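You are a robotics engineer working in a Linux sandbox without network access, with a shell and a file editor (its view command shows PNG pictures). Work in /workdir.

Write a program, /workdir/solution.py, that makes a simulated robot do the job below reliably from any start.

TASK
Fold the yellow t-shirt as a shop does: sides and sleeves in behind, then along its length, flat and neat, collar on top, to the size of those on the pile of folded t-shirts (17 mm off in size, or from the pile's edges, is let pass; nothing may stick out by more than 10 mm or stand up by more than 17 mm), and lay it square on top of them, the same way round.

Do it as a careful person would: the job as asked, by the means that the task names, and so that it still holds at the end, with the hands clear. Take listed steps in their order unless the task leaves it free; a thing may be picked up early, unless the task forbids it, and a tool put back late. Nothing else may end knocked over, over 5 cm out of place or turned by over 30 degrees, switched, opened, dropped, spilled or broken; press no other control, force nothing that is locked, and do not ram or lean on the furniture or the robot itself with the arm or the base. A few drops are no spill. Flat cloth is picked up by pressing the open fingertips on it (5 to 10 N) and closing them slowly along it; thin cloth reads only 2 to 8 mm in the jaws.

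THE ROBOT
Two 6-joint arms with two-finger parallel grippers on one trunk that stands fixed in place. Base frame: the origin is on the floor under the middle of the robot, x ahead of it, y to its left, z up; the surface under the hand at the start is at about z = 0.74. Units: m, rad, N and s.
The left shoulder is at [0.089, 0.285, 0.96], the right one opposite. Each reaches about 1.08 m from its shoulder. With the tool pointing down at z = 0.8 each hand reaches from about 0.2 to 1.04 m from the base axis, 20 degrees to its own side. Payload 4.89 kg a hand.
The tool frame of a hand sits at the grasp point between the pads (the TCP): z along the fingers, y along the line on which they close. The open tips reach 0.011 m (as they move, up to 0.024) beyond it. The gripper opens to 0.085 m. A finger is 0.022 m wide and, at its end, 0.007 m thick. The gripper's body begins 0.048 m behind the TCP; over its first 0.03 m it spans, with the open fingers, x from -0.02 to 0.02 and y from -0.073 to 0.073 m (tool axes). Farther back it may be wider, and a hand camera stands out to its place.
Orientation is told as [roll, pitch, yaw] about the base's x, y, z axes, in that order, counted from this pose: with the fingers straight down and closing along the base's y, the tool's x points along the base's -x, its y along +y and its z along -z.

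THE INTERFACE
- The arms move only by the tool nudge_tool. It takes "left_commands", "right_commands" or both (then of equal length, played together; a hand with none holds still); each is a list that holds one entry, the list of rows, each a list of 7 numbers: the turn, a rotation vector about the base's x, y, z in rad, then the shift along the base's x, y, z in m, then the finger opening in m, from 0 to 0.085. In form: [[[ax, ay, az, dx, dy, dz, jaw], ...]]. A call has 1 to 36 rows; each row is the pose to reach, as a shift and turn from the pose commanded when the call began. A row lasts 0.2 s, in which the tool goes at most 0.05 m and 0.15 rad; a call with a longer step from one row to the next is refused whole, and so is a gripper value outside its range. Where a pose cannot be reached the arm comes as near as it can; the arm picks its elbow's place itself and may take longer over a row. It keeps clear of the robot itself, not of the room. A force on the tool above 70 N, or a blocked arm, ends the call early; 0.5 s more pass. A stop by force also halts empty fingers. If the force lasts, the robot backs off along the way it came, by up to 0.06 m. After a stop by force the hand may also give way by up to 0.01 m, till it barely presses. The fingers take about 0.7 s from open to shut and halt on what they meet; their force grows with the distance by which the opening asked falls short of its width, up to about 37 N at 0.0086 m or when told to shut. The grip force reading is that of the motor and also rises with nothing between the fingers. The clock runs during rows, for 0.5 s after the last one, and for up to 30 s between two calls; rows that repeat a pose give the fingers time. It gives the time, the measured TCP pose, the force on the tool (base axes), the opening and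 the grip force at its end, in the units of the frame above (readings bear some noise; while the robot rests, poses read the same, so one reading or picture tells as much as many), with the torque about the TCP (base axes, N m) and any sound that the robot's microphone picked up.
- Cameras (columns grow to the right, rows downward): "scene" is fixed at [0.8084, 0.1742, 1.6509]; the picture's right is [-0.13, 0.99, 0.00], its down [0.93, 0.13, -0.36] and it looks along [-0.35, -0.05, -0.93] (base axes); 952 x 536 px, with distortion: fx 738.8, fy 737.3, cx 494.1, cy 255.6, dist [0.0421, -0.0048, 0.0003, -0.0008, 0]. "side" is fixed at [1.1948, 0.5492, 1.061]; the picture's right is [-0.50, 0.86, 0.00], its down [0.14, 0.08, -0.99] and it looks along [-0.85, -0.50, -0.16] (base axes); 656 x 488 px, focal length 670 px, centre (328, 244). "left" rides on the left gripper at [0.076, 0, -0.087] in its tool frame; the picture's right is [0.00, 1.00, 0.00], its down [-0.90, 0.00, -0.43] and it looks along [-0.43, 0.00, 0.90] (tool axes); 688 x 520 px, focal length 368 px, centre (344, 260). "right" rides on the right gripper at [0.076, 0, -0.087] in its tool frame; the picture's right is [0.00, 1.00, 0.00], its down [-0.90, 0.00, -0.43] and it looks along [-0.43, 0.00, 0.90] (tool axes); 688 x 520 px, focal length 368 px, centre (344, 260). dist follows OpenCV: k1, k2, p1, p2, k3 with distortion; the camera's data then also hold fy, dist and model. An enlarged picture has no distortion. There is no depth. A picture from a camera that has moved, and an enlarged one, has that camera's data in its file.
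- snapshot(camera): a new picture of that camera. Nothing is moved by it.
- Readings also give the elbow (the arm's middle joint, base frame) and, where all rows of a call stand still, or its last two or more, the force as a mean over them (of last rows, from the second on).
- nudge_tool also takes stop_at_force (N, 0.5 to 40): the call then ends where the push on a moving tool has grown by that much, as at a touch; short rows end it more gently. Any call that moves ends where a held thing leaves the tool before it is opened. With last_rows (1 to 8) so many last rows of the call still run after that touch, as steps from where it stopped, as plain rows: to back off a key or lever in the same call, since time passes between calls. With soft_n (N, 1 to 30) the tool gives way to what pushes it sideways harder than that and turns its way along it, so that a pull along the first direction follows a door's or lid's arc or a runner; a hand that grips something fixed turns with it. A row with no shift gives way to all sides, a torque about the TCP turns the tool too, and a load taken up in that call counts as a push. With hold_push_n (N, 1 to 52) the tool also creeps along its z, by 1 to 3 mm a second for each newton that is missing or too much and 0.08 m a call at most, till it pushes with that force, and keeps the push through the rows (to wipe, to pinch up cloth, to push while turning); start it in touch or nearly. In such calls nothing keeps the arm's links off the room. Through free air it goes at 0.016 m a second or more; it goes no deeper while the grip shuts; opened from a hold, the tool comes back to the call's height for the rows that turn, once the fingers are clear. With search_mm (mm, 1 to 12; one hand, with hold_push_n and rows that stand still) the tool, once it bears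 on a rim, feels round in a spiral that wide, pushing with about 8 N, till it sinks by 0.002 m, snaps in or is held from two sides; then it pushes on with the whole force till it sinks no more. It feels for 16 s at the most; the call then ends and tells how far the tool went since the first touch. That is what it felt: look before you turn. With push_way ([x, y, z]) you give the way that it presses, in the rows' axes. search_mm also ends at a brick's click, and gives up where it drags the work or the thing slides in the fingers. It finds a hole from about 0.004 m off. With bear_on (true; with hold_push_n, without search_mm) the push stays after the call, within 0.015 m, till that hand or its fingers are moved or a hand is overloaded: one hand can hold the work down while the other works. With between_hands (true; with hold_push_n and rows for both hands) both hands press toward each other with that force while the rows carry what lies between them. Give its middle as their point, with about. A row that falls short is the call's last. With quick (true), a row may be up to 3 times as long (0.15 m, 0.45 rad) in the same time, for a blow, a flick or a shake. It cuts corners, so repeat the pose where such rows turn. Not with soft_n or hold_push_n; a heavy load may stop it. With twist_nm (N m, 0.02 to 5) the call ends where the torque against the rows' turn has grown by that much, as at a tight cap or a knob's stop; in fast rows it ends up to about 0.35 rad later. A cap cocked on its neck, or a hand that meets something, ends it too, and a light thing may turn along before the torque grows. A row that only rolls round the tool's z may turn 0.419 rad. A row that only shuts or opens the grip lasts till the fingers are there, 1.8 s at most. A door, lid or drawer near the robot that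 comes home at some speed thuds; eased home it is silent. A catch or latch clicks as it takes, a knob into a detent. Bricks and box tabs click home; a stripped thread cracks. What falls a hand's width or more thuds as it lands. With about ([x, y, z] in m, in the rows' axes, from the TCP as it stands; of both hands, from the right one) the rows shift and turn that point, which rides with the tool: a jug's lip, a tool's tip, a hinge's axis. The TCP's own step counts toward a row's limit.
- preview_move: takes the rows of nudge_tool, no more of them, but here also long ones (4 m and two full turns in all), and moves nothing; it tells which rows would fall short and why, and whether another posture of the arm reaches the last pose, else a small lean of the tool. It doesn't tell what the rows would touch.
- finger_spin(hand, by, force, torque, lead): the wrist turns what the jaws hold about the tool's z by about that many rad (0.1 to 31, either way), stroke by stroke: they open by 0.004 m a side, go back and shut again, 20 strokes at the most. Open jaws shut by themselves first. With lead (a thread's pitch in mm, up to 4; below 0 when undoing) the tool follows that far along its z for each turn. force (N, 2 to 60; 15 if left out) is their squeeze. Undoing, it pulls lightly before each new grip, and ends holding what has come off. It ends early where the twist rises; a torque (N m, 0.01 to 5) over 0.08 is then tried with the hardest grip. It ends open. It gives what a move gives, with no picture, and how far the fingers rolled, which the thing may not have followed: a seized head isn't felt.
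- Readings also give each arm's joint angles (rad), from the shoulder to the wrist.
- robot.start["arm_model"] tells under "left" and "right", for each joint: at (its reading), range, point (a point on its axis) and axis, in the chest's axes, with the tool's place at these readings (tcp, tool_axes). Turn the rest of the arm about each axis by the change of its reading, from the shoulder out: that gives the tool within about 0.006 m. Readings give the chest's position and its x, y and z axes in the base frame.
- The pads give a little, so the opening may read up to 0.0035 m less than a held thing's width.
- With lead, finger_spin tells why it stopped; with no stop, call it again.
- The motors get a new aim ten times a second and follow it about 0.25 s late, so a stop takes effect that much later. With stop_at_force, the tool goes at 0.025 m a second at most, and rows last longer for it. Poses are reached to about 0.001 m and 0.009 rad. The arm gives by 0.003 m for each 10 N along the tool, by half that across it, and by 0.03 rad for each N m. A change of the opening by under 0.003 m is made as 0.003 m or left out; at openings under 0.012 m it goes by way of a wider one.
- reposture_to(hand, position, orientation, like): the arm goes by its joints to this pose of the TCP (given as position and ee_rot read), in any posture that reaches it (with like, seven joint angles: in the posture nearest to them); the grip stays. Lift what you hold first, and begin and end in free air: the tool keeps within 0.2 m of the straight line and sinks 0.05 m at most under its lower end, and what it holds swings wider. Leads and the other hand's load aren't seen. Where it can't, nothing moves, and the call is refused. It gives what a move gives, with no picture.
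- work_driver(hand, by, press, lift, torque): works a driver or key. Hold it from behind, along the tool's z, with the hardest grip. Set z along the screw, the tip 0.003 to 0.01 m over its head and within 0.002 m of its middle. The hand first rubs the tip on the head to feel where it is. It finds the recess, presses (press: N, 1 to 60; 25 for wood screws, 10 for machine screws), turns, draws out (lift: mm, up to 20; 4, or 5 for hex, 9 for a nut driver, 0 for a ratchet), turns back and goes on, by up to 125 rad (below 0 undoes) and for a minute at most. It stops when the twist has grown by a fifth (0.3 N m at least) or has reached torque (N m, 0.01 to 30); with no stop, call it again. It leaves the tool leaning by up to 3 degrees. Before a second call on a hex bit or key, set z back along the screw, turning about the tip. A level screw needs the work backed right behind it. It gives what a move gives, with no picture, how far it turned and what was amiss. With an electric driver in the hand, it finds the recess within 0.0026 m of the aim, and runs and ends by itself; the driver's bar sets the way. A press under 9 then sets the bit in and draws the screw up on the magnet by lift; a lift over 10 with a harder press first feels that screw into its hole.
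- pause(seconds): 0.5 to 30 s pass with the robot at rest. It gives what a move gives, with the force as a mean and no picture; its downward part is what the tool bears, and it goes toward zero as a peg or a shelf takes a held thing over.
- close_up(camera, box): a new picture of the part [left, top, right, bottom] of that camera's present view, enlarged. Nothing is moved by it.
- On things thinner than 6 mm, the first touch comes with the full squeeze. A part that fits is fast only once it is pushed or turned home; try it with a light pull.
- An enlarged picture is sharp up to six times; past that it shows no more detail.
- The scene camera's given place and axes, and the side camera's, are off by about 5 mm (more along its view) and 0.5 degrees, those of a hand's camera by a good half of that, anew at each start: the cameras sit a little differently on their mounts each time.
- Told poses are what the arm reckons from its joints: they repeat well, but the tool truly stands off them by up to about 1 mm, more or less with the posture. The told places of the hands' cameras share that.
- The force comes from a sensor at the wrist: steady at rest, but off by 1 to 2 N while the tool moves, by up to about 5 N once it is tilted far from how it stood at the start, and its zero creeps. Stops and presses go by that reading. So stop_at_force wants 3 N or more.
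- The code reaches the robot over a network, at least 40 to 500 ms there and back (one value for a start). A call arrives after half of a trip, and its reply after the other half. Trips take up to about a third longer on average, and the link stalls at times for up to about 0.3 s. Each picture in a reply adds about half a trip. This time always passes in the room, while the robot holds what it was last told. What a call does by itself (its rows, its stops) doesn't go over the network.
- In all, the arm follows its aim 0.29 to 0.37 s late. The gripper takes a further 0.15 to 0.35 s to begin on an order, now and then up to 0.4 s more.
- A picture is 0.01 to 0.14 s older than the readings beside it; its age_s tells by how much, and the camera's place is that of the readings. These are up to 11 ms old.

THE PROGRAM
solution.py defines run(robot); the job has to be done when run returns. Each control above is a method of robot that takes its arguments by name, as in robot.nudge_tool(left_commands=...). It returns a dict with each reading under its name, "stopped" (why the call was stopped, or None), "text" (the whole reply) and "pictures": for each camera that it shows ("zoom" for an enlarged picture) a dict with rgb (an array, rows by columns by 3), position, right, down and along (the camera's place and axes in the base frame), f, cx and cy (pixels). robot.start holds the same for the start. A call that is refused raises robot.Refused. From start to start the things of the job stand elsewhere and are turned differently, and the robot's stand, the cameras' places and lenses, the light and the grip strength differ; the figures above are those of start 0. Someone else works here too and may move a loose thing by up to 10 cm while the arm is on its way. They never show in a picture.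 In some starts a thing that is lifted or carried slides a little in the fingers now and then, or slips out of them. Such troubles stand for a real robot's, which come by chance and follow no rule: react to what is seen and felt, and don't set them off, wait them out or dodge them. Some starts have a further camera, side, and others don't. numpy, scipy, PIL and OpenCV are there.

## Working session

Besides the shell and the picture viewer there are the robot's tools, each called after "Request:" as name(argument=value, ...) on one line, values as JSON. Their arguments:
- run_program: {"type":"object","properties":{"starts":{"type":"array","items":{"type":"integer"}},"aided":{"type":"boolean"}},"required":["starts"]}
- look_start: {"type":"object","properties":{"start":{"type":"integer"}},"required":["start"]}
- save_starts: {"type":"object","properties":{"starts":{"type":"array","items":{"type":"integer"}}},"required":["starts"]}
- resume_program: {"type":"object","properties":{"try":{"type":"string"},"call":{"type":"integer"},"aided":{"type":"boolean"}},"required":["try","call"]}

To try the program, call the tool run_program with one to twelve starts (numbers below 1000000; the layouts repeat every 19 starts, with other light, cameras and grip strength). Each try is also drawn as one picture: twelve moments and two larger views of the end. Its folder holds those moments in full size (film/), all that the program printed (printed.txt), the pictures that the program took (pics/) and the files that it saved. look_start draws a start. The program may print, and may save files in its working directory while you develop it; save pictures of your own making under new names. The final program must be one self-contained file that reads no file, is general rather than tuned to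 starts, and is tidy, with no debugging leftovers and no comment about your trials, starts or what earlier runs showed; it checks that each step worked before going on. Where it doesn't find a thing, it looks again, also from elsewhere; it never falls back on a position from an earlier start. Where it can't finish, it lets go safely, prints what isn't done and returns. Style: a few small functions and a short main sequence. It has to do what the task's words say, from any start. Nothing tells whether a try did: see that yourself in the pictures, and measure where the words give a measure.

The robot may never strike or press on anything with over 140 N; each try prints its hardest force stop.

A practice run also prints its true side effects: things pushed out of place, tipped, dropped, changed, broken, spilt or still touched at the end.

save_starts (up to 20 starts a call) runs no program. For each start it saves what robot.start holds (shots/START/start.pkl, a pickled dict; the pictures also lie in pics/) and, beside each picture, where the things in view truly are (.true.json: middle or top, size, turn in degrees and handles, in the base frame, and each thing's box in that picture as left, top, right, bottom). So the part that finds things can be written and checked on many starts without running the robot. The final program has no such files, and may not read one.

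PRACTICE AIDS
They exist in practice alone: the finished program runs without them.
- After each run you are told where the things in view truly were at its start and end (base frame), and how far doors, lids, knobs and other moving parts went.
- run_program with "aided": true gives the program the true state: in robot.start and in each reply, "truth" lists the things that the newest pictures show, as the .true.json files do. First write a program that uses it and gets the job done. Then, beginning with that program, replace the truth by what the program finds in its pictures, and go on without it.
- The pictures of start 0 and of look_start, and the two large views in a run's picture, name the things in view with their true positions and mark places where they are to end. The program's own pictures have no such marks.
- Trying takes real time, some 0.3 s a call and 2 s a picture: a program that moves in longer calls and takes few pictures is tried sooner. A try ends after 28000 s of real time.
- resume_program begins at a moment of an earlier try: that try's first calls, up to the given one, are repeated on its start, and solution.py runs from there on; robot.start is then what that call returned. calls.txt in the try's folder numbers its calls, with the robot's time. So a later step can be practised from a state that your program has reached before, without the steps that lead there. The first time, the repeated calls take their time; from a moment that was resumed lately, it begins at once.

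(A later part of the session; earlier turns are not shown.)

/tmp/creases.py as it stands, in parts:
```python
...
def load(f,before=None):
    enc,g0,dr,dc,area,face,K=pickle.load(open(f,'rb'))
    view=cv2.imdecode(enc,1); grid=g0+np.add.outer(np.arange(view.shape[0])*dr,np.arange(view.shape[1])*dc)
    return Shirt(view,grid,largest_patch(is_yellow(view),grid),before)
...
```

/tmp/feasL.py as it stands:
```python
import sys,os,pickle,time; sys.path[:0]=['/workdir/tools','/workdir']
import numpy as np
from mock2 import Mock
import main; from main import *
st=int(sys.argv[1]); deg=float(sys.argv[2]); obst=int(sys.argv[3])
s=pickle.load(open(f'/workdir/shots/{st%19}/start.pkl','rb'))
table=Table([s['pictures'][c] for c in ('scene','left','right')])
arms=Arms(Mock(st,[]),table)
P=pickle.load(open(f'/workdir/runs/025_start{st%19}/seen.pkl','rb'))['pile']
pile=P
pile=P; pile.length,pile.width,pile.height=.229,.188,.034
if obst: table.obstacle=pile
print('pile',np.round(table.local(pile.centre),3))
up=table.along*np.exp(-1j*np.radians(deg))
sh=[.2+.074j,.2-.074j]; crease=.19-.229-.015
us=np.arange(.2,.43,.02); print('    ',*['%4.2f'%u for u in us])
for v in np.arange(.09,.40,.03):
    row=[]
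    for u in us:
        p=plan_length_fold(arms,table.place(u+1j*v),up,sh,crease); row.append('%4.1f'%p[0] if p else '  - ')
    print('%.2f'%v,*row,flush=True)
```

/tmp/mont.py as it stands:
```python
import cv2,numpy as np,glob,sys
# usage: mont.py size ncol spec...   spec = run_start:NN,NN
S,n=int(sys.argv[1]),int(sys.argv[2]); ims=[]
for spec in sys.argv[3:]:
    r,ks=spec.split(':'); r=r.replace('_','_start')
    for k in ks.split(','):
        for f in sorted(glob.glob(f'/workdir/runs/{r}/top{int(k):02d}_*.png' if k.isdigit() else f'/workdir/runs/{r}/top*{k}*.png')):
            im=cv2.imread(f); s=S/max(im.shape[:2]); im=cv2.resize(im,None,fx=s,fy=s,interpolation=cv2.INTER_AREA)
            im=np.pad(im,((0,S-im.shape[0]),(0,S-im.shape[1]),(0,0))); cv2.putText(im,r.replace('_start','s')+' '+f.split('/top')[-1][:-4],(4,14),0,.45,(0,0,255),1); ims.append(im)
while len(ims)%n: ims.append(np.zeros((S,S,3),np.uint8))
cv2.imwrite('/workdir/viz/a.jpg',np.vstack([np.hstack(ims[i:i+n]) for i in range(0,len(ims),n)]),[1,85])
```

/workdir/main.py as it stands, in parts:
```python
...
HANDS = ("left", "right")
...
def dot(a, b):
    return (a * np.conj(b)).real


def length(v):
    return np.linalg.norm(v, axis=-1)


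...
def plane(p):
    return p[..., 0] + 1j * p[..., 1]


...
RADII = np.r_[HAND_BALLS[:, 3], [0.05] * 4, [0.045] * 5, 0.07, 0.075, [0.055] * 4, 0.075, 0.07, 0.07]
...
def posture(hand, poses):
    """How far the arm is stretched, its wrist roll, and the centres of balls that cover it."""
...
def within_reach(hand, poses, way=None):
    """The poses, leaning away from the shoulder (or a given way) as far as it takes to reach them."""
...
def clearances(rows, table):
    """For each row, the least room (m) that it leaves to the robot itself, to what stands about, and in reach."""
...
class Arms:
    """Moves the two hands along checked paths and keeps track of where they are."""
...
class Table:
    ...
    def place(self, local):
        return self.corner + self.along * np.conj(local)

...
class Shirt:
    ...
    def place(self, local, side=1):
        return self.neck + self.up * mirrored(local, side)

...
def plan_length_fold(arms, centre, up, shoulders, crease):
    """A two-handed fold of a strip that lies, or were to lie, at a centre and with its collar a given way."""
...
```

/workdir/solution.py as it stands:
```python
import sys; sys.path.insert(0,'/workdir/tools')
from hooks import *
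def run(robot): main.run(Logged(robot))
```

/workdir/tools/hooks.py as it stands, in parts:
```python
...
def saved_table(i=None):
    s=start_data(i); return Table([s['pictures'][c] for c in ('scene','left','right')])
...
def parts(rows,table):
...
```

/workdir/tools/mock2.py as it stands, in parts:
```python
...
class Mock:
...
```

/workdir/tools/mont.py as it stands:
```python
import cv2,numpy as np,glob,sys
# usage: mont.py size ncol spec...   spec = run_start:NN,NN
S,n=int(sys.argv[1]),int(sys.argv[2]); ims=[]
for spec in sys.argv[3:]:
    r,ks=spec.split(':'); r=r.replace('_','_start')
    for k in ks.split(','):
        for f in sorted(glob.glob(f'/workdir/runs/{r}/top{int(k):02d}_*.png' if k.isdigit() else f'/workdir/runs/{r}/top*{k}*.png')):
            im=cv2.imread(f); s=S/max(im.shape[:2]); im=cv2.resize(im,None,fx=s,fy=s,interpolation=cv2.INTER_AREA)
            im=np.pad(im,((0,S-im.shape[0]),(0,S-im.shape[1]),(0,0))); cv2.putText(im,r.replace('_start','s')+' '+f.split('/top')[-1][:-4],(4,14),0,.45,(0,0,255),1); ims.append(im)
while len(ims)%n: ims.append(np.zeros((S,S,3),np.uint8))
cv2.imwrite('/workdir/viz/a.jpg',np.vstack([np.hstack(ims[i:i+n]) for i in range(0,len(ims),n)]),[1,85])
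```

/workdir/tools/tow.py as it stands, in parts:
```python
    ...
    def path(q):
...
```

```bash
cd /workdir; ls runs/028_start8; head -c 1500 runs/028_start8/solution.py; echo; head -c 1200 runs/028_start8/printed.txt; head -c 1500 runs/028_start8/log.txt
```

```text
calls.txt
film
film.png
log.txt
pics
prev.pkl
printed.txt
solution.py
import sys; sys.path.insert(0,'/workdir/tools')
from hooks import *
import pickle
def run(robot):
    st=start_no(); rng=np.random.default_rng(st)
    raw=robot; robot=Logged(robot)
    arms = Arms(robot, Table([robot.start["pictures"][camera] for camera in ("scene", *HANDS)]))
    say(json.dumps(truth('yellow'))); say(json.dumps([t for n,t in S.truth.items() if 'yellow' not in n][:3]))
    out=[]
    for k in range(3):
        y=(-.15,-.4,.1)[k]
        travel(arms,{'left':pose(.5+(y+.2)*1j,.25,-.5,jaw=.02),'right':pose(.55+(y-.2)*1j,.25,0,jaw=.02)})
        for i in range(60):
            goal={}
            for h in HANDS:
                q=arms.aim[h]; lean=rng.uniform(0,.8)*np.exp(1j*rng.normal()*1.0)
                goal[h]=pose(complex(rng.uniform(.15,.5),q[1]+rng.normal()*.12),rng.choice([.02,.02,.1,.4]),q[3]+rng.normal()*.8,lean,.02) if rng.random()<.7 else q
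            rows=timed(arms.aim,{h:[goal[h]] for h in HANDS},.015,.05); cmd={}
            for h in HANDS:
                part=rows[h][:36]; rows[h]=part
                tcp,axes=tool_frames(np.vstack([arms.pose[h],part])); turns=Rotation.from_matrix(axes[1:]@axes[0].T).as_rotvec()
                cmd[h+'_commands']=[np.c_[turns,tcp[1:]-tcp[0],part[:,6]].tolist()]
            try: r=raw.preview_move(**cmd); out.append((rows,r['text']))
            except raw.Refused as e: out.append((rows,'REFUSED '+str(e)))
    pickle.dump(out,open('prev.pkl','wb'))

begin Sat Dec 26 08:21:53 2026
{"name": "yellow t-shirt", "centre": [0.655, -0.515, 0.766], "corners": [[0.642, -0.399, 0.745], [0.558, -0.491, 0.771], [0.614, -0.644, 0.747], [0.769, -0.501, 0.748]], "top_z": 0.813, "own_corners": [[0.657, -0.534, 0.741], [0.695, -0.479, 0.741], [0.719, -0.444, 0.745], [0.616, -0.606, 0.741]], "lies_open": 0.24, "neck": [0.76, -0.467, 0.741]}
[]
[1 t=2.2 w=2] travel | l [0.5, 0.0495, 1.0144] F[0.0, -0.2, 0.4] j0.0195 | r [0.5495, -0.3499, 1.014] F[-0.1, 0.4, -0.3] j0.0195 
[2 t=8.9 w=24] travel | l [0.4996, -0.2002, 1.0149] F[-0.4, 0.4, -1.0] j0.0195 | r [0.5504, -0.599, 1.0149] F[-0.2, -0.1, 0.2] j0.0195 
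[3 t=16.7 w=45] travel | l [0.4998, 0.2992, 1.0139] F[-0.6, -0.6, 0.0] j0.0195 | r [0.5506, -0.101, 1.0144] F[0.5, 0.7, 0.2] j0.0195 
```

```bash
cd /workdir; python3 - <<'EOF'
import pickle,glob,re,collections
C=collections.Counter(); ex={}
for f in glob.glob('runs/028_*/prev.pkl'):
    for rows,t in pickle.load(open(f,'rb')):
        k=re.sub(r'-?[0-9.]+','N',t)[:230]; C[k]+=1; ex[k]=t
for k,n in C.most_common(9): print(n,repr(ex[k][:520]))
EOF
```

```text
336 'every row is in reach'
9 "right hand would fall short: row 26, 27 (row 26: the arm would meet the robot's body; short by 0.007 m and 0.017 rad; no clear posture reaches the last pose from here; it does with the tool turned by [-0.07, 0.227, -0.105] rad about the base axes)"
8 "right hand would fall short: row 23, 24, 25, 26 (row 23: the arm would meet the robot's body; short by 0.005 m and 0.0 rad; another posture of the arm reaches the last pose)"
6 "right hand would fall short: row 16, 17, 18, 19, 20, 21 (row 16: the arm would meet the robot's body; short by 0.01 m and 0.017 rad; no clear posture reaches the last pose from here; it does with the tool turned by [-0.157, 0.122, -0.157] rad about the base axes)"
5 "left hand would fall short: row 22, 23, 24, 25, 26, 27, 28, 29 (row 22: the arm would meet the robot's body; short by 0.014 m and 0.035 rad; no clear posture reaches the last pose from here; it does with the tool turned by [-0.035, 0.262, -0.035] rad about the base axes)\nright hand would fall short: row 23, 24, 25, 26, 27, 28, 29 (row 23: the arm would meet the robot's body; short by 0.006 m and 0.017 rad; no clear posture reaches the last pose from here; it does with the tool turned by [0.0, 0.209, 0.14] rad about"
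5 "right hand would fall short: row 23, 24, 25, 26, 27, 28, 29, 30 (row 23: the arm would meet the robot's body; short by 0.006 m and 0.0 rad; no clear posture reaches the last pose from here; it does with the tool turned by [-0.017, 0.262, 0.035] rad about the base axes)"
5 "right hand would fall short: row 23, 24, 25 (row 23: the arm would meet the robot's body; short by 0.017 m and 0.017 rad; no clear posture reaches the last pose from here; it does with the tool turned by [-0.209, 0.157, 0.017] rad about the base axes)"
4 "right hand would fall short: row 16, 17, 18, 19, 20, 21, 22 (row 16: the arm would meet the robot's body; short by 0.017 m and 0.052 rad; no clear posture reaches the last pose from here; it does with the tool turned by [-0.175, 0.157, -0.122] rad about the base axes)"
4 "right hand would fall short: row 21, 22, 23, 24, 25, 26 (row 21: the arm would meet the robot's body; short by 0.016 m and 0.035 rad; another posture of the arm reaches the last pose)"
```

```bash
cd /workdir; ls runs/045_start65 | grep top | tr '\n' ' ' | cut -c1-900; python3 tools/mont.py 330 6 045_65:2,3,4,12,13,14,15,16,17,18,19,20,21,22,23,28,29,30 >/dev/null
```

```text
top01_shirt.png top02_shirt.png top03_shirt.png top04_shirt.png top05_shirt.png top06_shirt.png top07_shirt.png top08_shirt.png top09_shirt.png top10_shirt.png top11_shirt.png top12_shirt.png top13_shirt.png top14_shirt.png top15_shirt.png top16_shirt.png top17_strip.png top18_lined.png top19_lined.png top20_shirt.png top21_shirt.png top22_shirt.png top23_shirt.png top24_shirt.png top25_shirt.png top26_shirt.png top27_shirt.png top28_shirt.png top29_shirt.png top30_shirt.png top31_shirt.png top32_shirt.png top33_shirt.png top34_shirt.png top35_shirt.png top36_shirt.png top37_shirt.png top38_shirt.png top39_shirt.png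 top40_shirt.png top41_shirt.png top42_shirt.png top43_shirt.png 
```

View /workdir/viz/a.jpg

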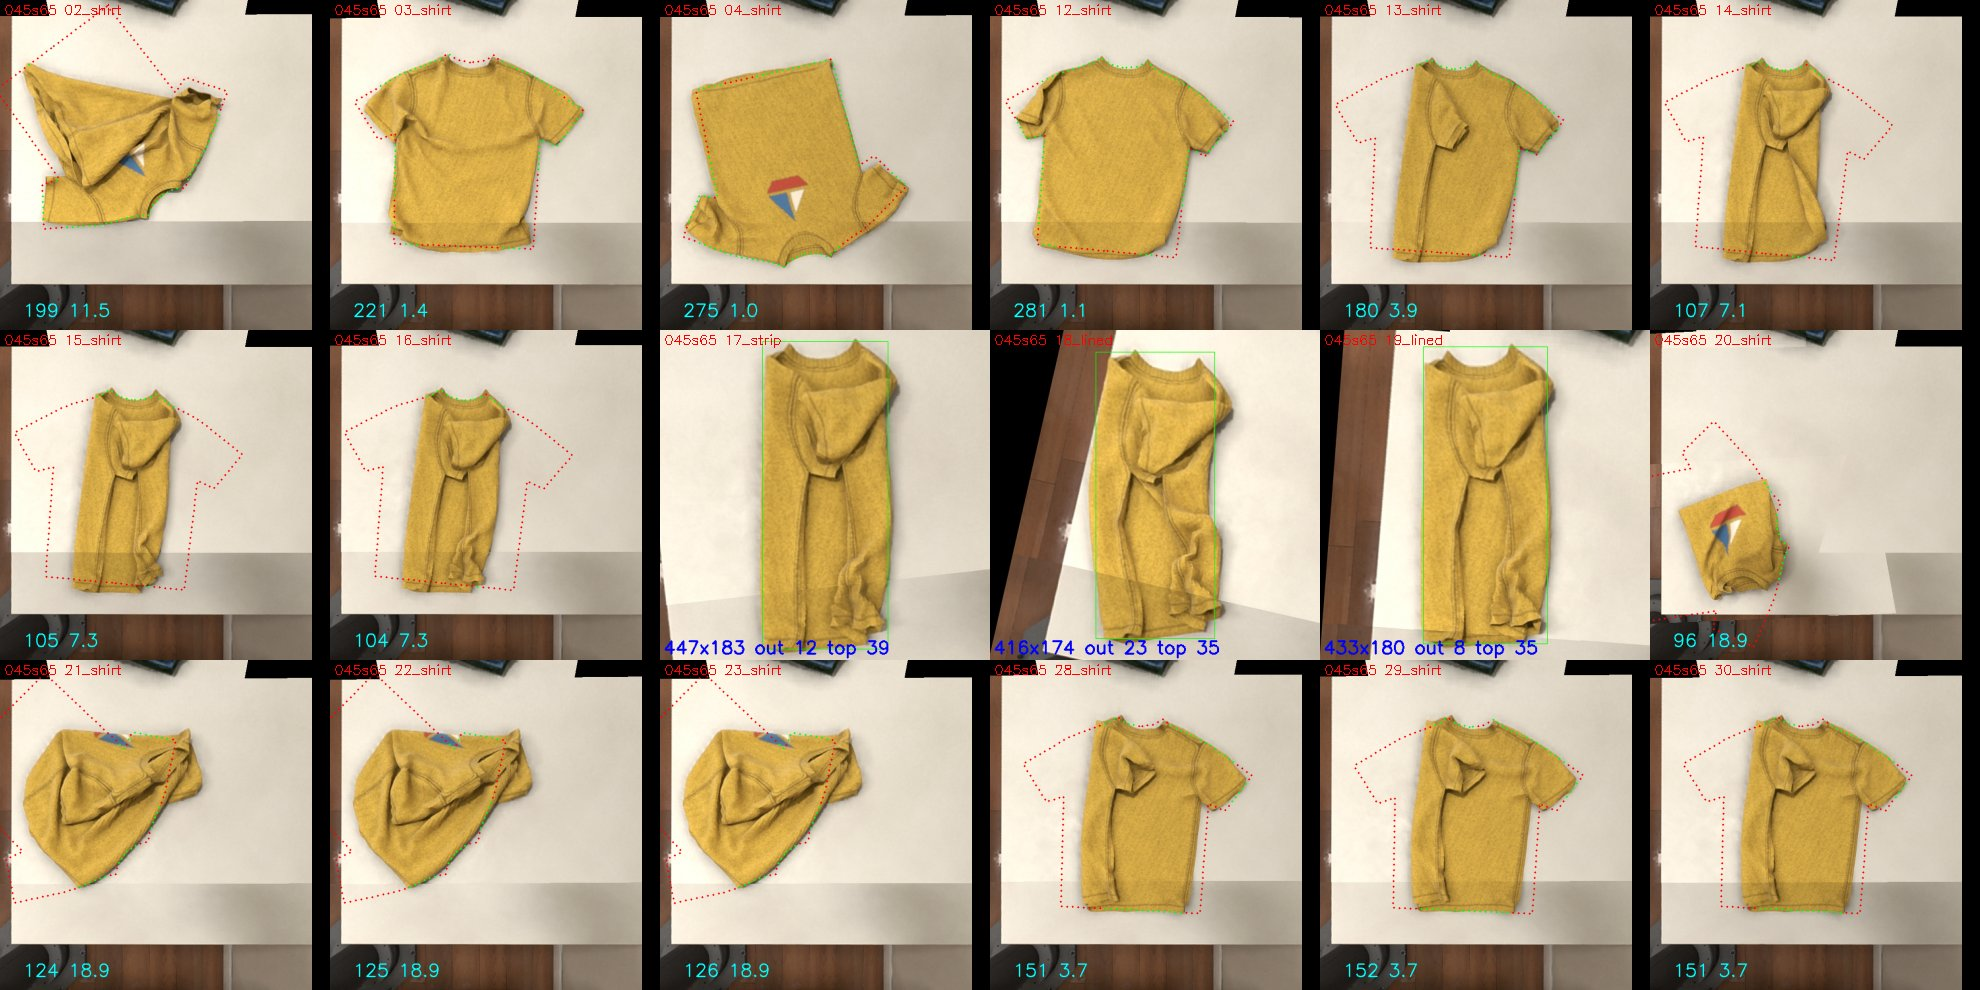

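```bash
cd /workdir; sed -i 's/us=np.arange(.2,.43,.02)/us=np.arange(.18,.40,.03)/; s/np.arange(.09,.40,.03)/np.arange(.09,.34,.03)/' /tmp/feasL.py; (for d in 5 -15; do python3 /tmp/feasL.py 8 $d 1 > /tmp/o$d; done & for d in -5 -28; do python3 /tmp/feasL.py 8 $d 1 > /tmp/o$d; done; wait); paste /tmp/o5 /tmp/o-5 /tmp/o-15 /tmp/o-28
```

```text
pile (0.692+0.276j)	pile (0.692+0.276j)	pile (0.692+0.276j)	pile (0.692+0.276j)
     0.18 0.21 0.24 0.27 0.30 0.33 0.36 0.39	     0.18 0.21 0.24 0.27 0.30 0.33 0.36 0.39	     0.18 0.21 0.24 0.27 0.30 0.33 0.36 0.39	     0.18 0.21 0.24 0.27 0.30 0.33 0.36 0.39
0.09   -    -    -   8.6  7.1  6.9   -    - 	0.09   -    -    -    -    -    -    -    - 	0.09   -    -    -    -    -    -    -    - 	0.09   -    -    -    -    -    -    -    - 
0.12   -    -    -   9.8  8.3   -    -    - 	0.12   -    -    -    -    -   6.4  5.2   - 	0.12   -    -    -    -    -    -    -    - 	0.12   -    -    -    -    -    -    -    - 
0.15   -    -    -    -    -    -    -    - 	0.15   -    -    -    -    -   7.6   -    - 	0.15   -    -    -    -   8.4  6.4  5.2   - 	0.15   -    -    -    -    -    -    -    - 
0.18   -    -    -    -    -    -    -    - 	0.18   -    -    -    -    -    -    -    - 	0.18   -    -    -    -    -   7.6   -    - 	0.18   -    -    -    -    -    -   5.4   - 
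0.21   -    -    -    -    -    -    -    - 	0.21   -    -    -    -    -    -    -    - 	0.21   -    -    -    -    -    -    -    - 	0.21   -    -    -    -    -    -   7.6   - 
0.24   -    -    -    -    -    -    -    - 	0.24   -    -    -    -    -    -    -    - 	0.24   -    -    -    -    -    -    -    - 	0.24   -    -    -    -    -    -    -    - 
0.27   -    -    -    -    -    -    -    - 	0.27   -    -    -    -    -    -    -    - 	0.27   -    -    -    -    -    -    -    - 	0.27   -    -    -    -    -    -    -    - 
0.30   -    -    -    -    -    -    -    - 	0.30   -    -    -    -    -    -    -    - 	0.30   -    -    -    -    -    -    -    - 	0.30   -    -    -    -    -    -    -    - 
0.33   -    -    -    -    -    -    -    - 	0.33   -    -    -    -    -    -    -    - 	0.33   -    -    -    -    -    -    -    - 	0.33   -    -    -    -    -    -    -    - 
```

```bash
cd /workdir; grep -A100 "BOX strip" runs/045_start62/log.txt | grep -v "   K \|snapshot\|travel<\|WHY\|MARKS" | cut -c1-190 | head -42; python3 tools/mont.py 330 6 045_62:3,4,5,6,strip,8,9,10,11,12,13,bundle >/dev/null
```

```text
   BOX strip 0.424 x 0.161 extent [-0.219 -0.102  0.086] top 0.786 local (0.33+0.253j)
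   NO OPTION of 0
   PLACE 5.2 (0.3+0.15j)
   SLIDE [0.33+0.25j 0.3 +0.13j] 0.0 4 {'right': 'lean 0.00'}
[68 t=173.7 w=1074] press<slide<fold_or_move | r [0.5707, -0.4642, 0.7576] F[-0.2, -0.1, 1.8] j0.0796 stopped in row 7 (right hand): the force on the tool changed by as much as was asked; th
[69 t=175.4 w=1083] slide<fold_or_move<fold_length | r [0.5384, -0.3449, 0.7574] F[0.9, -1.5, 3.4] j0.0796 
[70 t=177.2 w=1089] lift_off<slide<fold_or_move | r [0.538, -0.345, 0.8359] F[0.2, -0.2, -0.5] j0.0792 
   BOX lined 0.396 x 0.165 extent [-0.206 -0.113  0.09 ] top 0.785 local (0.303+0.165j)
   FOLD cost 8.2 {'l': -0.35, 'r': -0.35}
   PINCH {'left': ((0.394+0.071j), 'lean 0.44'), 'right': ((0.464+0.207j), 'lean 0.05')}
[76 t=192.2 w=1106] pinch<fold<fold_or_move | l [0.6374, -0.273, 0.7659] F[1.6, -0.3, 6.7] j0.0456 | r [0.7086, -0.4182, 0.7641] F[-0.7, 0.4, 6.4] j0.0459 
[77 t=194.3 w=1121] pinch<fold<fold_or_move | l [0.6165, -0.2774, 0.7682] F[2.2, 0.7, 6.0] j0.0007 | r [0.6876, -0.423, 0.7678] F[1.6, 0.6, 8.3] j0.0048 
   PRINT Setback: a pinch came up empty
[78 t=196.8 w=1138] let_go<put_down<recovering | l [0.6156, -0.278, 0.7678] F[2.1, 0.3, 5.1] j0.0197 | r [0.687, -0.4234, 0.7674] F[1.4, -1.3, 6.2] j0.0197 
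[79 t=198.3 w=1145] let_go<put_down<recovering | l [0.6153, -0.2776, 0.8558] F[0.7, -0.4, 0.6] j0.0197 | r [0.6859, -0.4235, 0.8548] F[0.4, -0.2, 0.0] j0.0197 
   BOX lined 0.388 x 0.165 extent [-0.203 -0.11   0.091] top 0.784 local (0.299+0.165j)
   NO OPTION of 1024
   PLACE 4.9 (0.36+0.12j)
   SLIDE [0.3 +0.16j 0.37+0.11j] 0.0 4 {'right': 'lean 0.00'}
[87 t=238.6 w=1238] press<slide<fold_or_move | r [0.5422, -0.3745, 0.7592] F[-0.4, 0.0, 2.2] j0.0796 stopped in row 7 (right hand): the force on the tool changed by as much as was asked; the
[88 t=240.2 w=1273] slide<fold_or_move<fold_length | r [0.6168, -0.3208, 0.7586] F[-0.7, -0.7, 1.9] j0.0796 
[89 t=241.9 w=1309] lift_off<slide<fold_or_move | r [0.6163, -0.3208, 0.8375] F[0.4, -0.3, 0.0] j0.0792 
   BOX lined 0.404 x 0.162 extent [-0.209 -0.104  0.091] top 0.782 local (0.361+0.119j)
   NO OPTION of 1024
   PLACE 8.2 (0.32+0.18j)
   SLIDE [0.36+0.12j 0.31+0.19j] 0.0 4 {'right': 'lean 0.00'}
[95 t=271.6 w=1423] press<slide<fold_or_move | r [0.6053, -0.3311, 0.7593] F[0.1, -0.3, 2.4] j0.0796 stopped in row 7 (right hand): the force on the tool changed by as much as was asked; the
[96 t=273.2 w=1528] slide<fold_or_move<fold_length | r [0.5526, -0.4044, 0.7587] F[1.0, 1.2, 3.6] j0.0799 
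[97 t=275.0 w=1570] lift_off<slide<fold_or_move | r [0.5525, -0.4049, 0.8374] F[0.2, -0.5, -0.5] j0.0792 
   BOX lined 0.396 x 0.165 extent [-0.205 -0.096  0.09 ] top 0.776 local (0.314+0.184j)
   NO OPTION of 1024
   PLACE 8.3 (0.32+0.15j)
   SLIDE [0.31+0.18j 0.32+0.13j] 0.0 4 {'right': 'lean 0.00'}
[103 t=302.9 w=1663] press<slide<fold_or_move | r [0.5567, -0.3949, 0.7591] F[-0.2, -0.5, 2.1] j0.0796 stopped in row 7 (right hand): the force on the tool changed by as much as was asked; t
[104 t=304.2 w=1686] slide<fold_or_move<fold_length | r [0.5659, -0.3441, 0.7592] F[0.3, -1.6, 3.2] j0.0796 
[105 t=306.0 w=1706] lift_off<slide<fold_or_move | r [0.5655, -0.3439, 0.8379] F[0.8, -0.2, -0.8] j0.0792 
   BOX lined 0.403 x 0.162 extent [-0.209 -0.104  0.091] top 0.776 local (0.322+0.15j)
   FOLD cost 8.0 {'l': -0.35, 'r': -0.35}
   PINCH {'left': ((0.426+0.041j), 'lean 0.25'), 'right': ((0.499+0.168j), 'lean 0.25')}
[111 t=320.0 w=1738] pinch<fold<fold_or_move | l [0.6705, -0.2481, 0.766] F[0.4, -0.8, 4.5] j0.0445 | r [0.7451, -0.3863, 0.7653] F[0.1, -0.2, 5.9] j0.0456 
[112 t=322.1 w=1774] pinch<fold<fold_or_move | l [0.6495, -0.2545, 0.7691] F[2.5, 0.4, 6.6] j0.0051 | r [0.7248, -0.3933, 0.7688] F[1.7, -0.2, 8.5] j0.0044 
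[113 t=325.2 w=1842] fold<fold_or_move<fold_length | l [0.3347, -0.3554, 0.7886] F[0.7, -0.6, 0.9] j0.0051 | r [0.3533, -0.512, 0.7893] F[-0.1, -0.9, 0.9] j0.0044 
```

View /workdir/viz/a.jpg

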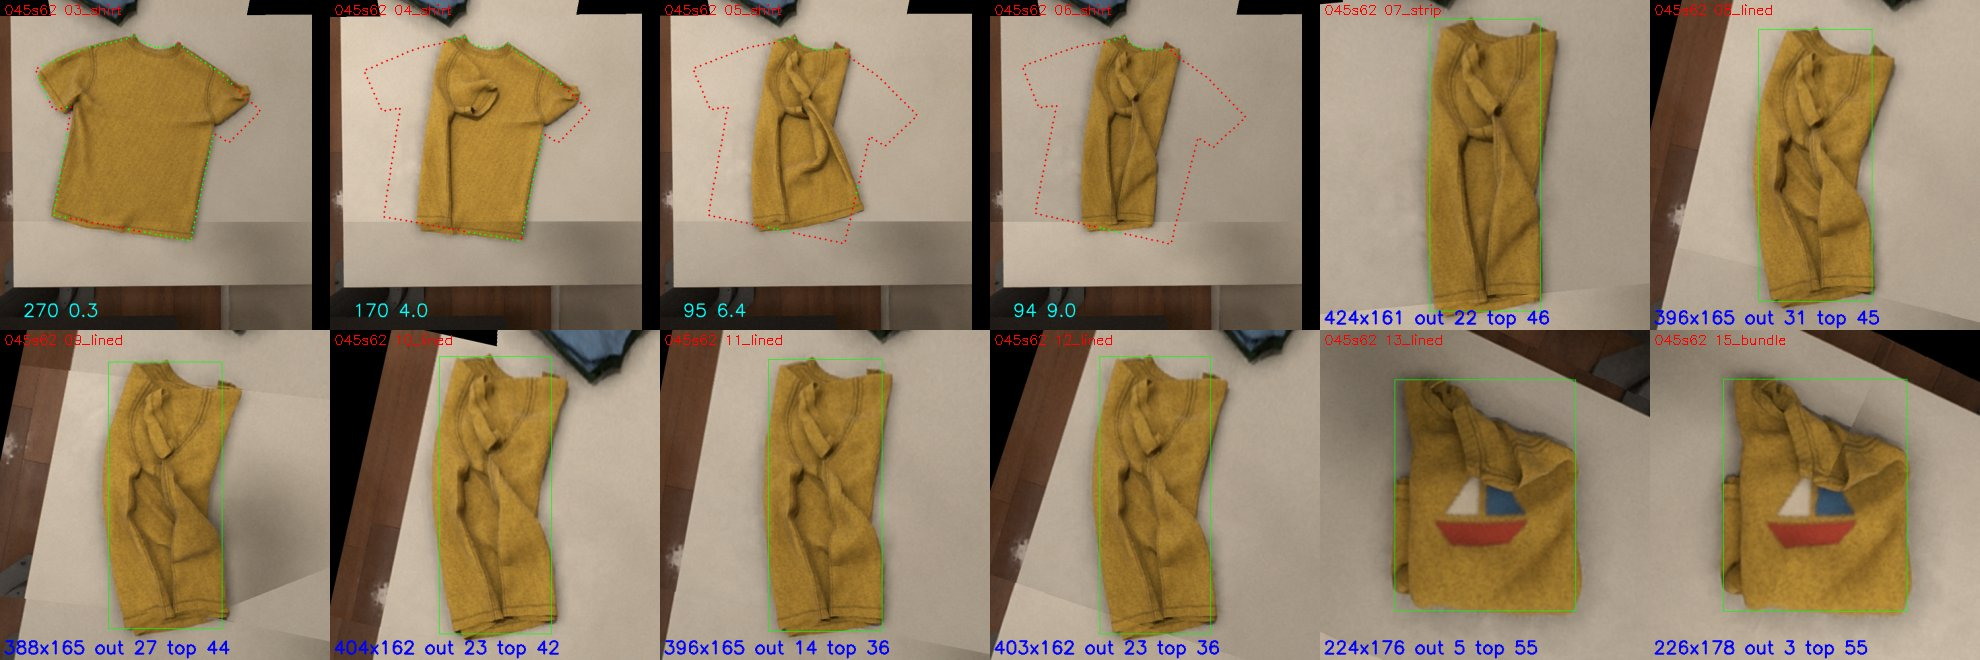

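```bash
cd /workdir; cat > /tmp/why.py <<'EOF'
import sys,os,pickle,time; sys.path[:0]=['/workdir/tools','/workdir']
os.chdir('/tmp')
import numpy as np
from mock2 import Mock
import hooks; from hooks import *
st=int(sys.argv[1]); deg=float(sys.argv[2]); c=complex(sys.argv[3])
table=saved_table(st); arms=Arms(Mock(st,[]),table)
up=table.along*np.exp(-1j*np.radians(deg)); centre=table.place(c)
sh=[.2+.074j,.2-.074j]; crease=.19-.229-.015
got=[]; main.easiest=lambda a,o:got.extend(o)
plan_length_fold(arms,centre,up,sh,crease)
res=[]
for cost,paths,held in got:
    rows={h:within_reach(h,np.array(p)) for h,p in paths.items()}
    lean={h:float(dot(plane(rows[h][-2][4:6]),up)) for h in HANDS}
    cl=clearances(rows,table); res.append((cl.min(),cost,lean,rows))
for lo in (.25,-.05,-.5):
    r=sorted([x for x in res if min(x[2].values())>lo],key=lambda x:-x[0])[:2]
    for cl,cost,lean,rows in r:
        B={h:posture(h,rows[h])[2] for h in HANDS}; ap=length(B['left'][:,:,None]-B['right'][:,None])-RADII[:,None]-RADII
        print(lo,'room %.3f cost %.1f'%(cl,cost),{h[0]:round(v,2) for h,v in lean.items()},'end',{h[0]:rows[h][-2].round(2)[[0,1,3,4,5]].tolist() for h in HANDS},parts(rows,table),np.unravel_index(ap.argmin(),ap.shape).__repr__().replace('np.int64',''))
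EOF
for a in "8 3 .30+.10j" "8 3 .34+.10j" "8 -15 .34+.14j" "9 3 .36+.10j" "5 3 .36+.10j"; do echo $a; python3 /tmp/why.py $a; done
```

```text
8 3 .30+.10j
0.25 room -0.080 cost 1.3 {'l': 0.74, 'r': 0.6} end {'l': [0.32, -0.27, -1.37, 0.71, -0.61], 'r': [0.31, -0.41, -1.62, 0.63, 0.62]} l.beam -0.016@0.8 r.near -0.079@0.8 r.beam 0.000@0.9 r.shoulder -0.080@0.9 r.axis -0.026@0.9 ((6), (10), (26))
0.25 room -0.080 cost 1.3 {'l': 0.74, 'r': 0.6} end {'l': [0.32, -0.27, -1.37, 0.71, -0.61], 'r': [0.31, -0.41, 1.52, 0.63, 0.62]} l.beam -0.016@0.8 r.near -0.079@0.8 r.roll -0.007@0.7 r.beam 0.000@0.9 r.shoulder -0.080@0.9 r.axis -0.026@0.9 ((6), (10), (26))
-0.05 room 0.028 cost 6.5 {'l': 0.09, 'r': -0.05} end {'l': [0.32, -0.27, -1.37, 0.06, -0.58], 'r': [0.31, -0.41, 1.52, -0.02, 0.65]}  ((9), (10), (26))
-0.05 room 0.028 cost 6.5 {'l': 0.09, 'r': -0.05} end {'l': [0.32, -0.27, 1.77, 0.06, -0.58], 'r': [0.31, -0.41, 1.52, -0.02, 0.65]}  ((9), (9), (26))
-0.5 room 0.056 cost 7.8 {'l': -0.21, 'r': -0.35} end {'l': [0.32, -0.27, 1.77, -0.24, -0.56], 'r': [0.31, -0.41, 1.52, -0.34, 0.27]}  ((8), (9), (10))
-0.5 room 0.056 cost 8.2 {'l': -0.21, 'r': -0.35} end {'l': [0.32, -0.27, 1.77, -0.24, -0.56], 'r': [0.31, -0.41, -1.62, -0.33, 0.47]}  ((8), (9), (9))
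8 3 .34+.10j
8 -15 .34+.14j
0.25 room -0.022 cost 1.8 {'l': 0.25, 'r': 0.6} end {'l': [0.34, -0.39, -1.31, 0.38, -0.43], 'r': [0.38, -0.53, -1.31, 0.51, 0.4]} r.near 0.017@0.9 r.shoulder 0.019@0.9 arms -0.022@0.9 ((9), (6), (26))
0.25 room -0.022 cost 1.8 {'l': 0.25, 'r': 0.6} end {'l': [0.34, -0.39, -1.31, 0.38, -0.43], 'r': [0.38, -0.53, 1.83, 0.51, 0.4]} r.near 0.017@0.9 r.roll -0.020@0.7 r.shoulder 0.019@0.9 arms -0.022@0.9 ((9), (6), (26))
-0.05 room 0.017 cost 3.4 {'l': -0.05, 'r': 0.6} end {'l': [0.34, -0.39, -1.31, 0.09, -0.51], 'r': [0.38, -0.53, -1.31, 0.51, 0.4]} r.near 0.017@0.9 r.shoulder 0.019@0.9 arms 0.018@0.9 ((9), (6), (26))
-0.05 room 0.017 cost 3.4 {'l': -0.05, 'r': 0.6} end {'l': [0.34, -0.39, 1.83, 0.09, -0.51], 'r': [0.38, -0.53, -1.31, 0.51, 0.4]} l.roll 0.018@0.9 r.near 0.017@0.9 r.shoulder 0.019@0.9 arms 0.018@0.9 ((9), (6), (26))
-0.5 room 0.048 cost 7.2 {'l': -0.35, 'r': -0.05} end {'l': [0.34, -0.39, -1.31, -0.2, -0.59], 'r': [0.38, -0.53, -1.31, -0.11, 0.23]}  ((9), (4), (26))
-0.5 room 0.048 cost 8.4 {'l': -0.35, 'r': -0.35} end {'l': [0.34, -0.39, -1.31, -0.2, -0.59], 'r': [0.38, -0.53, -1.31, -0.4, 0.15]}  ((9), (10), (9))
9 3 .36+.10j
0.25 room -0.075 cost 1.3 {'l': 0.76, 'r': 0.6} end {'l': [0.32, -0.27, -1.37, 0.73, -0.68], 'r': [0.32, -0.41, -1.62, 0.63, 0.62]} l.beam -0.032@0.8 r.near -0.075@0.9 r.beam 0.007@0.9 r.shoulder -0.072@0.9 r.axis -0.020@0.9 ((6), (10), (26))
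0.25 room -0.075 cost 1.3 {'l': 0.76, 'r': 0.6} end {'l': [0.32, -0.27, -1.37, 0.73, -0.68], 'r': [0.32, -0.41, 1.52, 0.63, 0.62]} l.beam -0.032@0.8 r.near -0.075@0.9 r.roll -0.021@0.7 r.beam 0.007@0.9 r.shoulder -0.072@0.9 r.axis -0.020@0.9 ((6), (10), (26))
-0.05 room 0.031 cost 6.5 {'l': 0.11, 'r': -0.05} end {'l': [0.32, -0.27, -1.37, 0.08, -0.64], 'r': [0.32, -0.41, 1.52, -0.02, 0.65]}  ((9), (10), (26))
-0.05 room 0.031 cost 6.5 {'l': 0.11, 'r': -0.05} end {'l': [0.32, -0.27, 1.77, 0.08, -0.64], 'r': [0.32, -0.41, 1.52, -0.02, 0.65]}  ((9), (9), (26))
-0.5 room 0.049 cost 6.8 {'l': 0.11, 'r': -0.35} end {'l': [0.32, -0.27, 1.77, 0.08, -0.64], 'r': [0.32, -0.41, 1.52, -0.34, 0.27]}  ((9), (9), (26))
-0.5 room 0.049 cost 7.2 {'l': 0.11, 'r': -0.35} end {'l': [0.32, -0.27, 1.77, 0.08, -0.64], 'r': [0.32, -0.41, -1.62, -0.33, 0.47]}  ((9), (9), (26))
5 3 .36+.10j
0.25 room -0.094 cost 1.3 {'l': 0.6, 'r': 0.6} end {'l': [0.32, -0.22, -1.62, 0.57, -0.57], 'r': [0.31, -0.37, -1.62, 0.63, 0.62]} l.beam -0.029@0.9 r.near -0.073@0.8 r.beam 0.000@0.9 r.shoulder -0.094@0.9 r.axis -0.066@0.9 arms -0.033@0.8 ((8), (7), (19))
0.25 room -0.094 cost 1.3 {'l': 0.6, 'r': 0.6} end {'l': [0.32, -0.22, 1.52, 0.57, -0.57], 'r': [0.31, -0.37, -1.62, 0.63, 0.62]} l.beam -0.029@0.9 r.near -0.073@0.8 r.beam 0.000@0.9 r.shoulder -0.094@0.9 r.axis -0.066@0.9 arms -0.033@0.8 ((8), (7), (19))
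-0.05 room 0.007 cost 5.3 {'l': 0.25, 'r': -0.05} end {'l': [0.32, -0.22, -1.62, 0.22, -0.55], 'r': [0.31, -0.37, -1.62, -0.02, 0.65]} r.near 0.007@0.9 r.shoulder 0.009@0.9 ((9), (10), (26))
-0.05 room 0.007 cost 5.3 {'l': 0.25, 'r': -0.05} end {'l': [0.32, -0.22, 1.52, 0.22, -0.55], 'r': [0.31, -0.37, -1.62, -0.02, 0.65]} r.near 0.007@0.9 r.shoulder 0.009@0.9 ((9), (9), (26))
-0.5 room 0.060 cost 6.6 {'l': -0.05, 'r': -0.35} end {'l': [0.32, -0.22, 1.52, -0.08, -0.53], 'r': [0.31, -0.37, 1.52, -0.34, 0.27]}  ((0), (9), (10))
-0.5 room 0.060 cost 7.0 {'l': -0.05, 'r': -0.35} end {'l': [0.32, -0.22, 1.52, -0.08, -0.53], 'r': [0.31, -0.37, -1.62, -0.33, 0.47]}  ((0), (9), (9))
```

```bash
cd /workdir; for d in runs/044_start9 runs/044_start7 runs/043_* runs/040_*; do n=$(grep -c "PINCH {'right': ([^}]*}$" $d/log.txt); echo $d $(ls $d | grep "strip" | head -1) $(grep PINCH $d/log.txt | grep -vc "left.*right\|right.*left"); done
```

```text
runs/044_start9 top08_strip.png 2
runs/044_start7 top09_strip.png 3
runs/043_start10 0
runs/040_start1 0
runs/040_start12 top08_strip.png 3
runs/040_start15 top08_strip.png 0
runs/040_start3 top12_strip.png 0
runs/040_start6 top07_strip.png 1
runs/040_start8 1
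```

```bash
cd /workdir; python3 tools/mont.py 330 6 044_9:4,5,6,7,strip,strip 044_7:4,5,6,7,8,strip 040_6:3,4,5,6,strip >/dev/null; grep -h "PINCH\|FOLD" runs/044_start9/log.txt runs/044_start7/log.txt | cut -c1-130; grep -h "PINCH" runs/045_start62/log.txt runs/045_start65/log.txt | grep -v "left.*right\|right.*left"
```

```text
   PINCH {'left': ((0.282+0.128j), 'lean 0.07'), 'right': ((0.104+0.284j), 'lean 0.05')}
   PINCH {'left': ((0.195+0.145j), 'lean 0.05'), 'right': ((0.382+0.432j), 'lean 0.05')}
   PINCH {'right': ((0.4+0.027j), 'lean 0.23'), 'left': ((0.152+0.081j), 'lean 0.05')}
   PINCH {'right': ((0.382+0.438j), 'lean 0.05')}
   PINCH {'right': ((0.153+0.348j), 'lean 0.05')}
   PINCH {'left': ((0.4+0.085j), 'lean 0.05'), 'right': ((0.223+0.225j), 'lean 0.05')}
   PINCH {'left': ((0.182+0.246j), 'lean 0.05'), 'right': ((0.449+0.457j), 'lean 0.05')}
   PINCH {'left': ((0.433+0.099j), 'lean 0.05'), 'right': ((0.47+0.408j), 'lean 0.05')}
   PINCH {'left': ((0.069+0.181j), 'lean 0.05'), 'right': ((0.187+0.463j), 'lean 0.05')}
   PINCH {'left': ((0.352+0.081j), 'lean 0.24'), 'right': ((0.113+0.177j), 'lean 0.05')}
   PINCH {'right': ((0.384+0.487j), 'lean 0.05')}
   PINCH {'right': ((0.16+0.457j), 'lean 0.05')}
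   PINCH {'left': ((0.454+0.062j), 'lean 0.45'), 'right': ((0.489+0.201j), 'lean 0.05')}
   PINCH {'right': ((0.704+0.371j), 'lean 0.20')}
   PINCH {'right': ((0.375+0.463j), 'lean 0.05')}
   PINCH {'right': ((0.178+0.394j), 'lean 0.05')}
   PINCH {'right': ((0.597+0.361j), 'lean 0.20')}
   PINCH {'right': ((0.322+0.452j), 'lean 0.05')}
   PINCH {'right': ((0.119+0.338j), 'lean 0.21')}
   PINCH {'right': ((0.102+0.303j), 'lean 0.05')}
```

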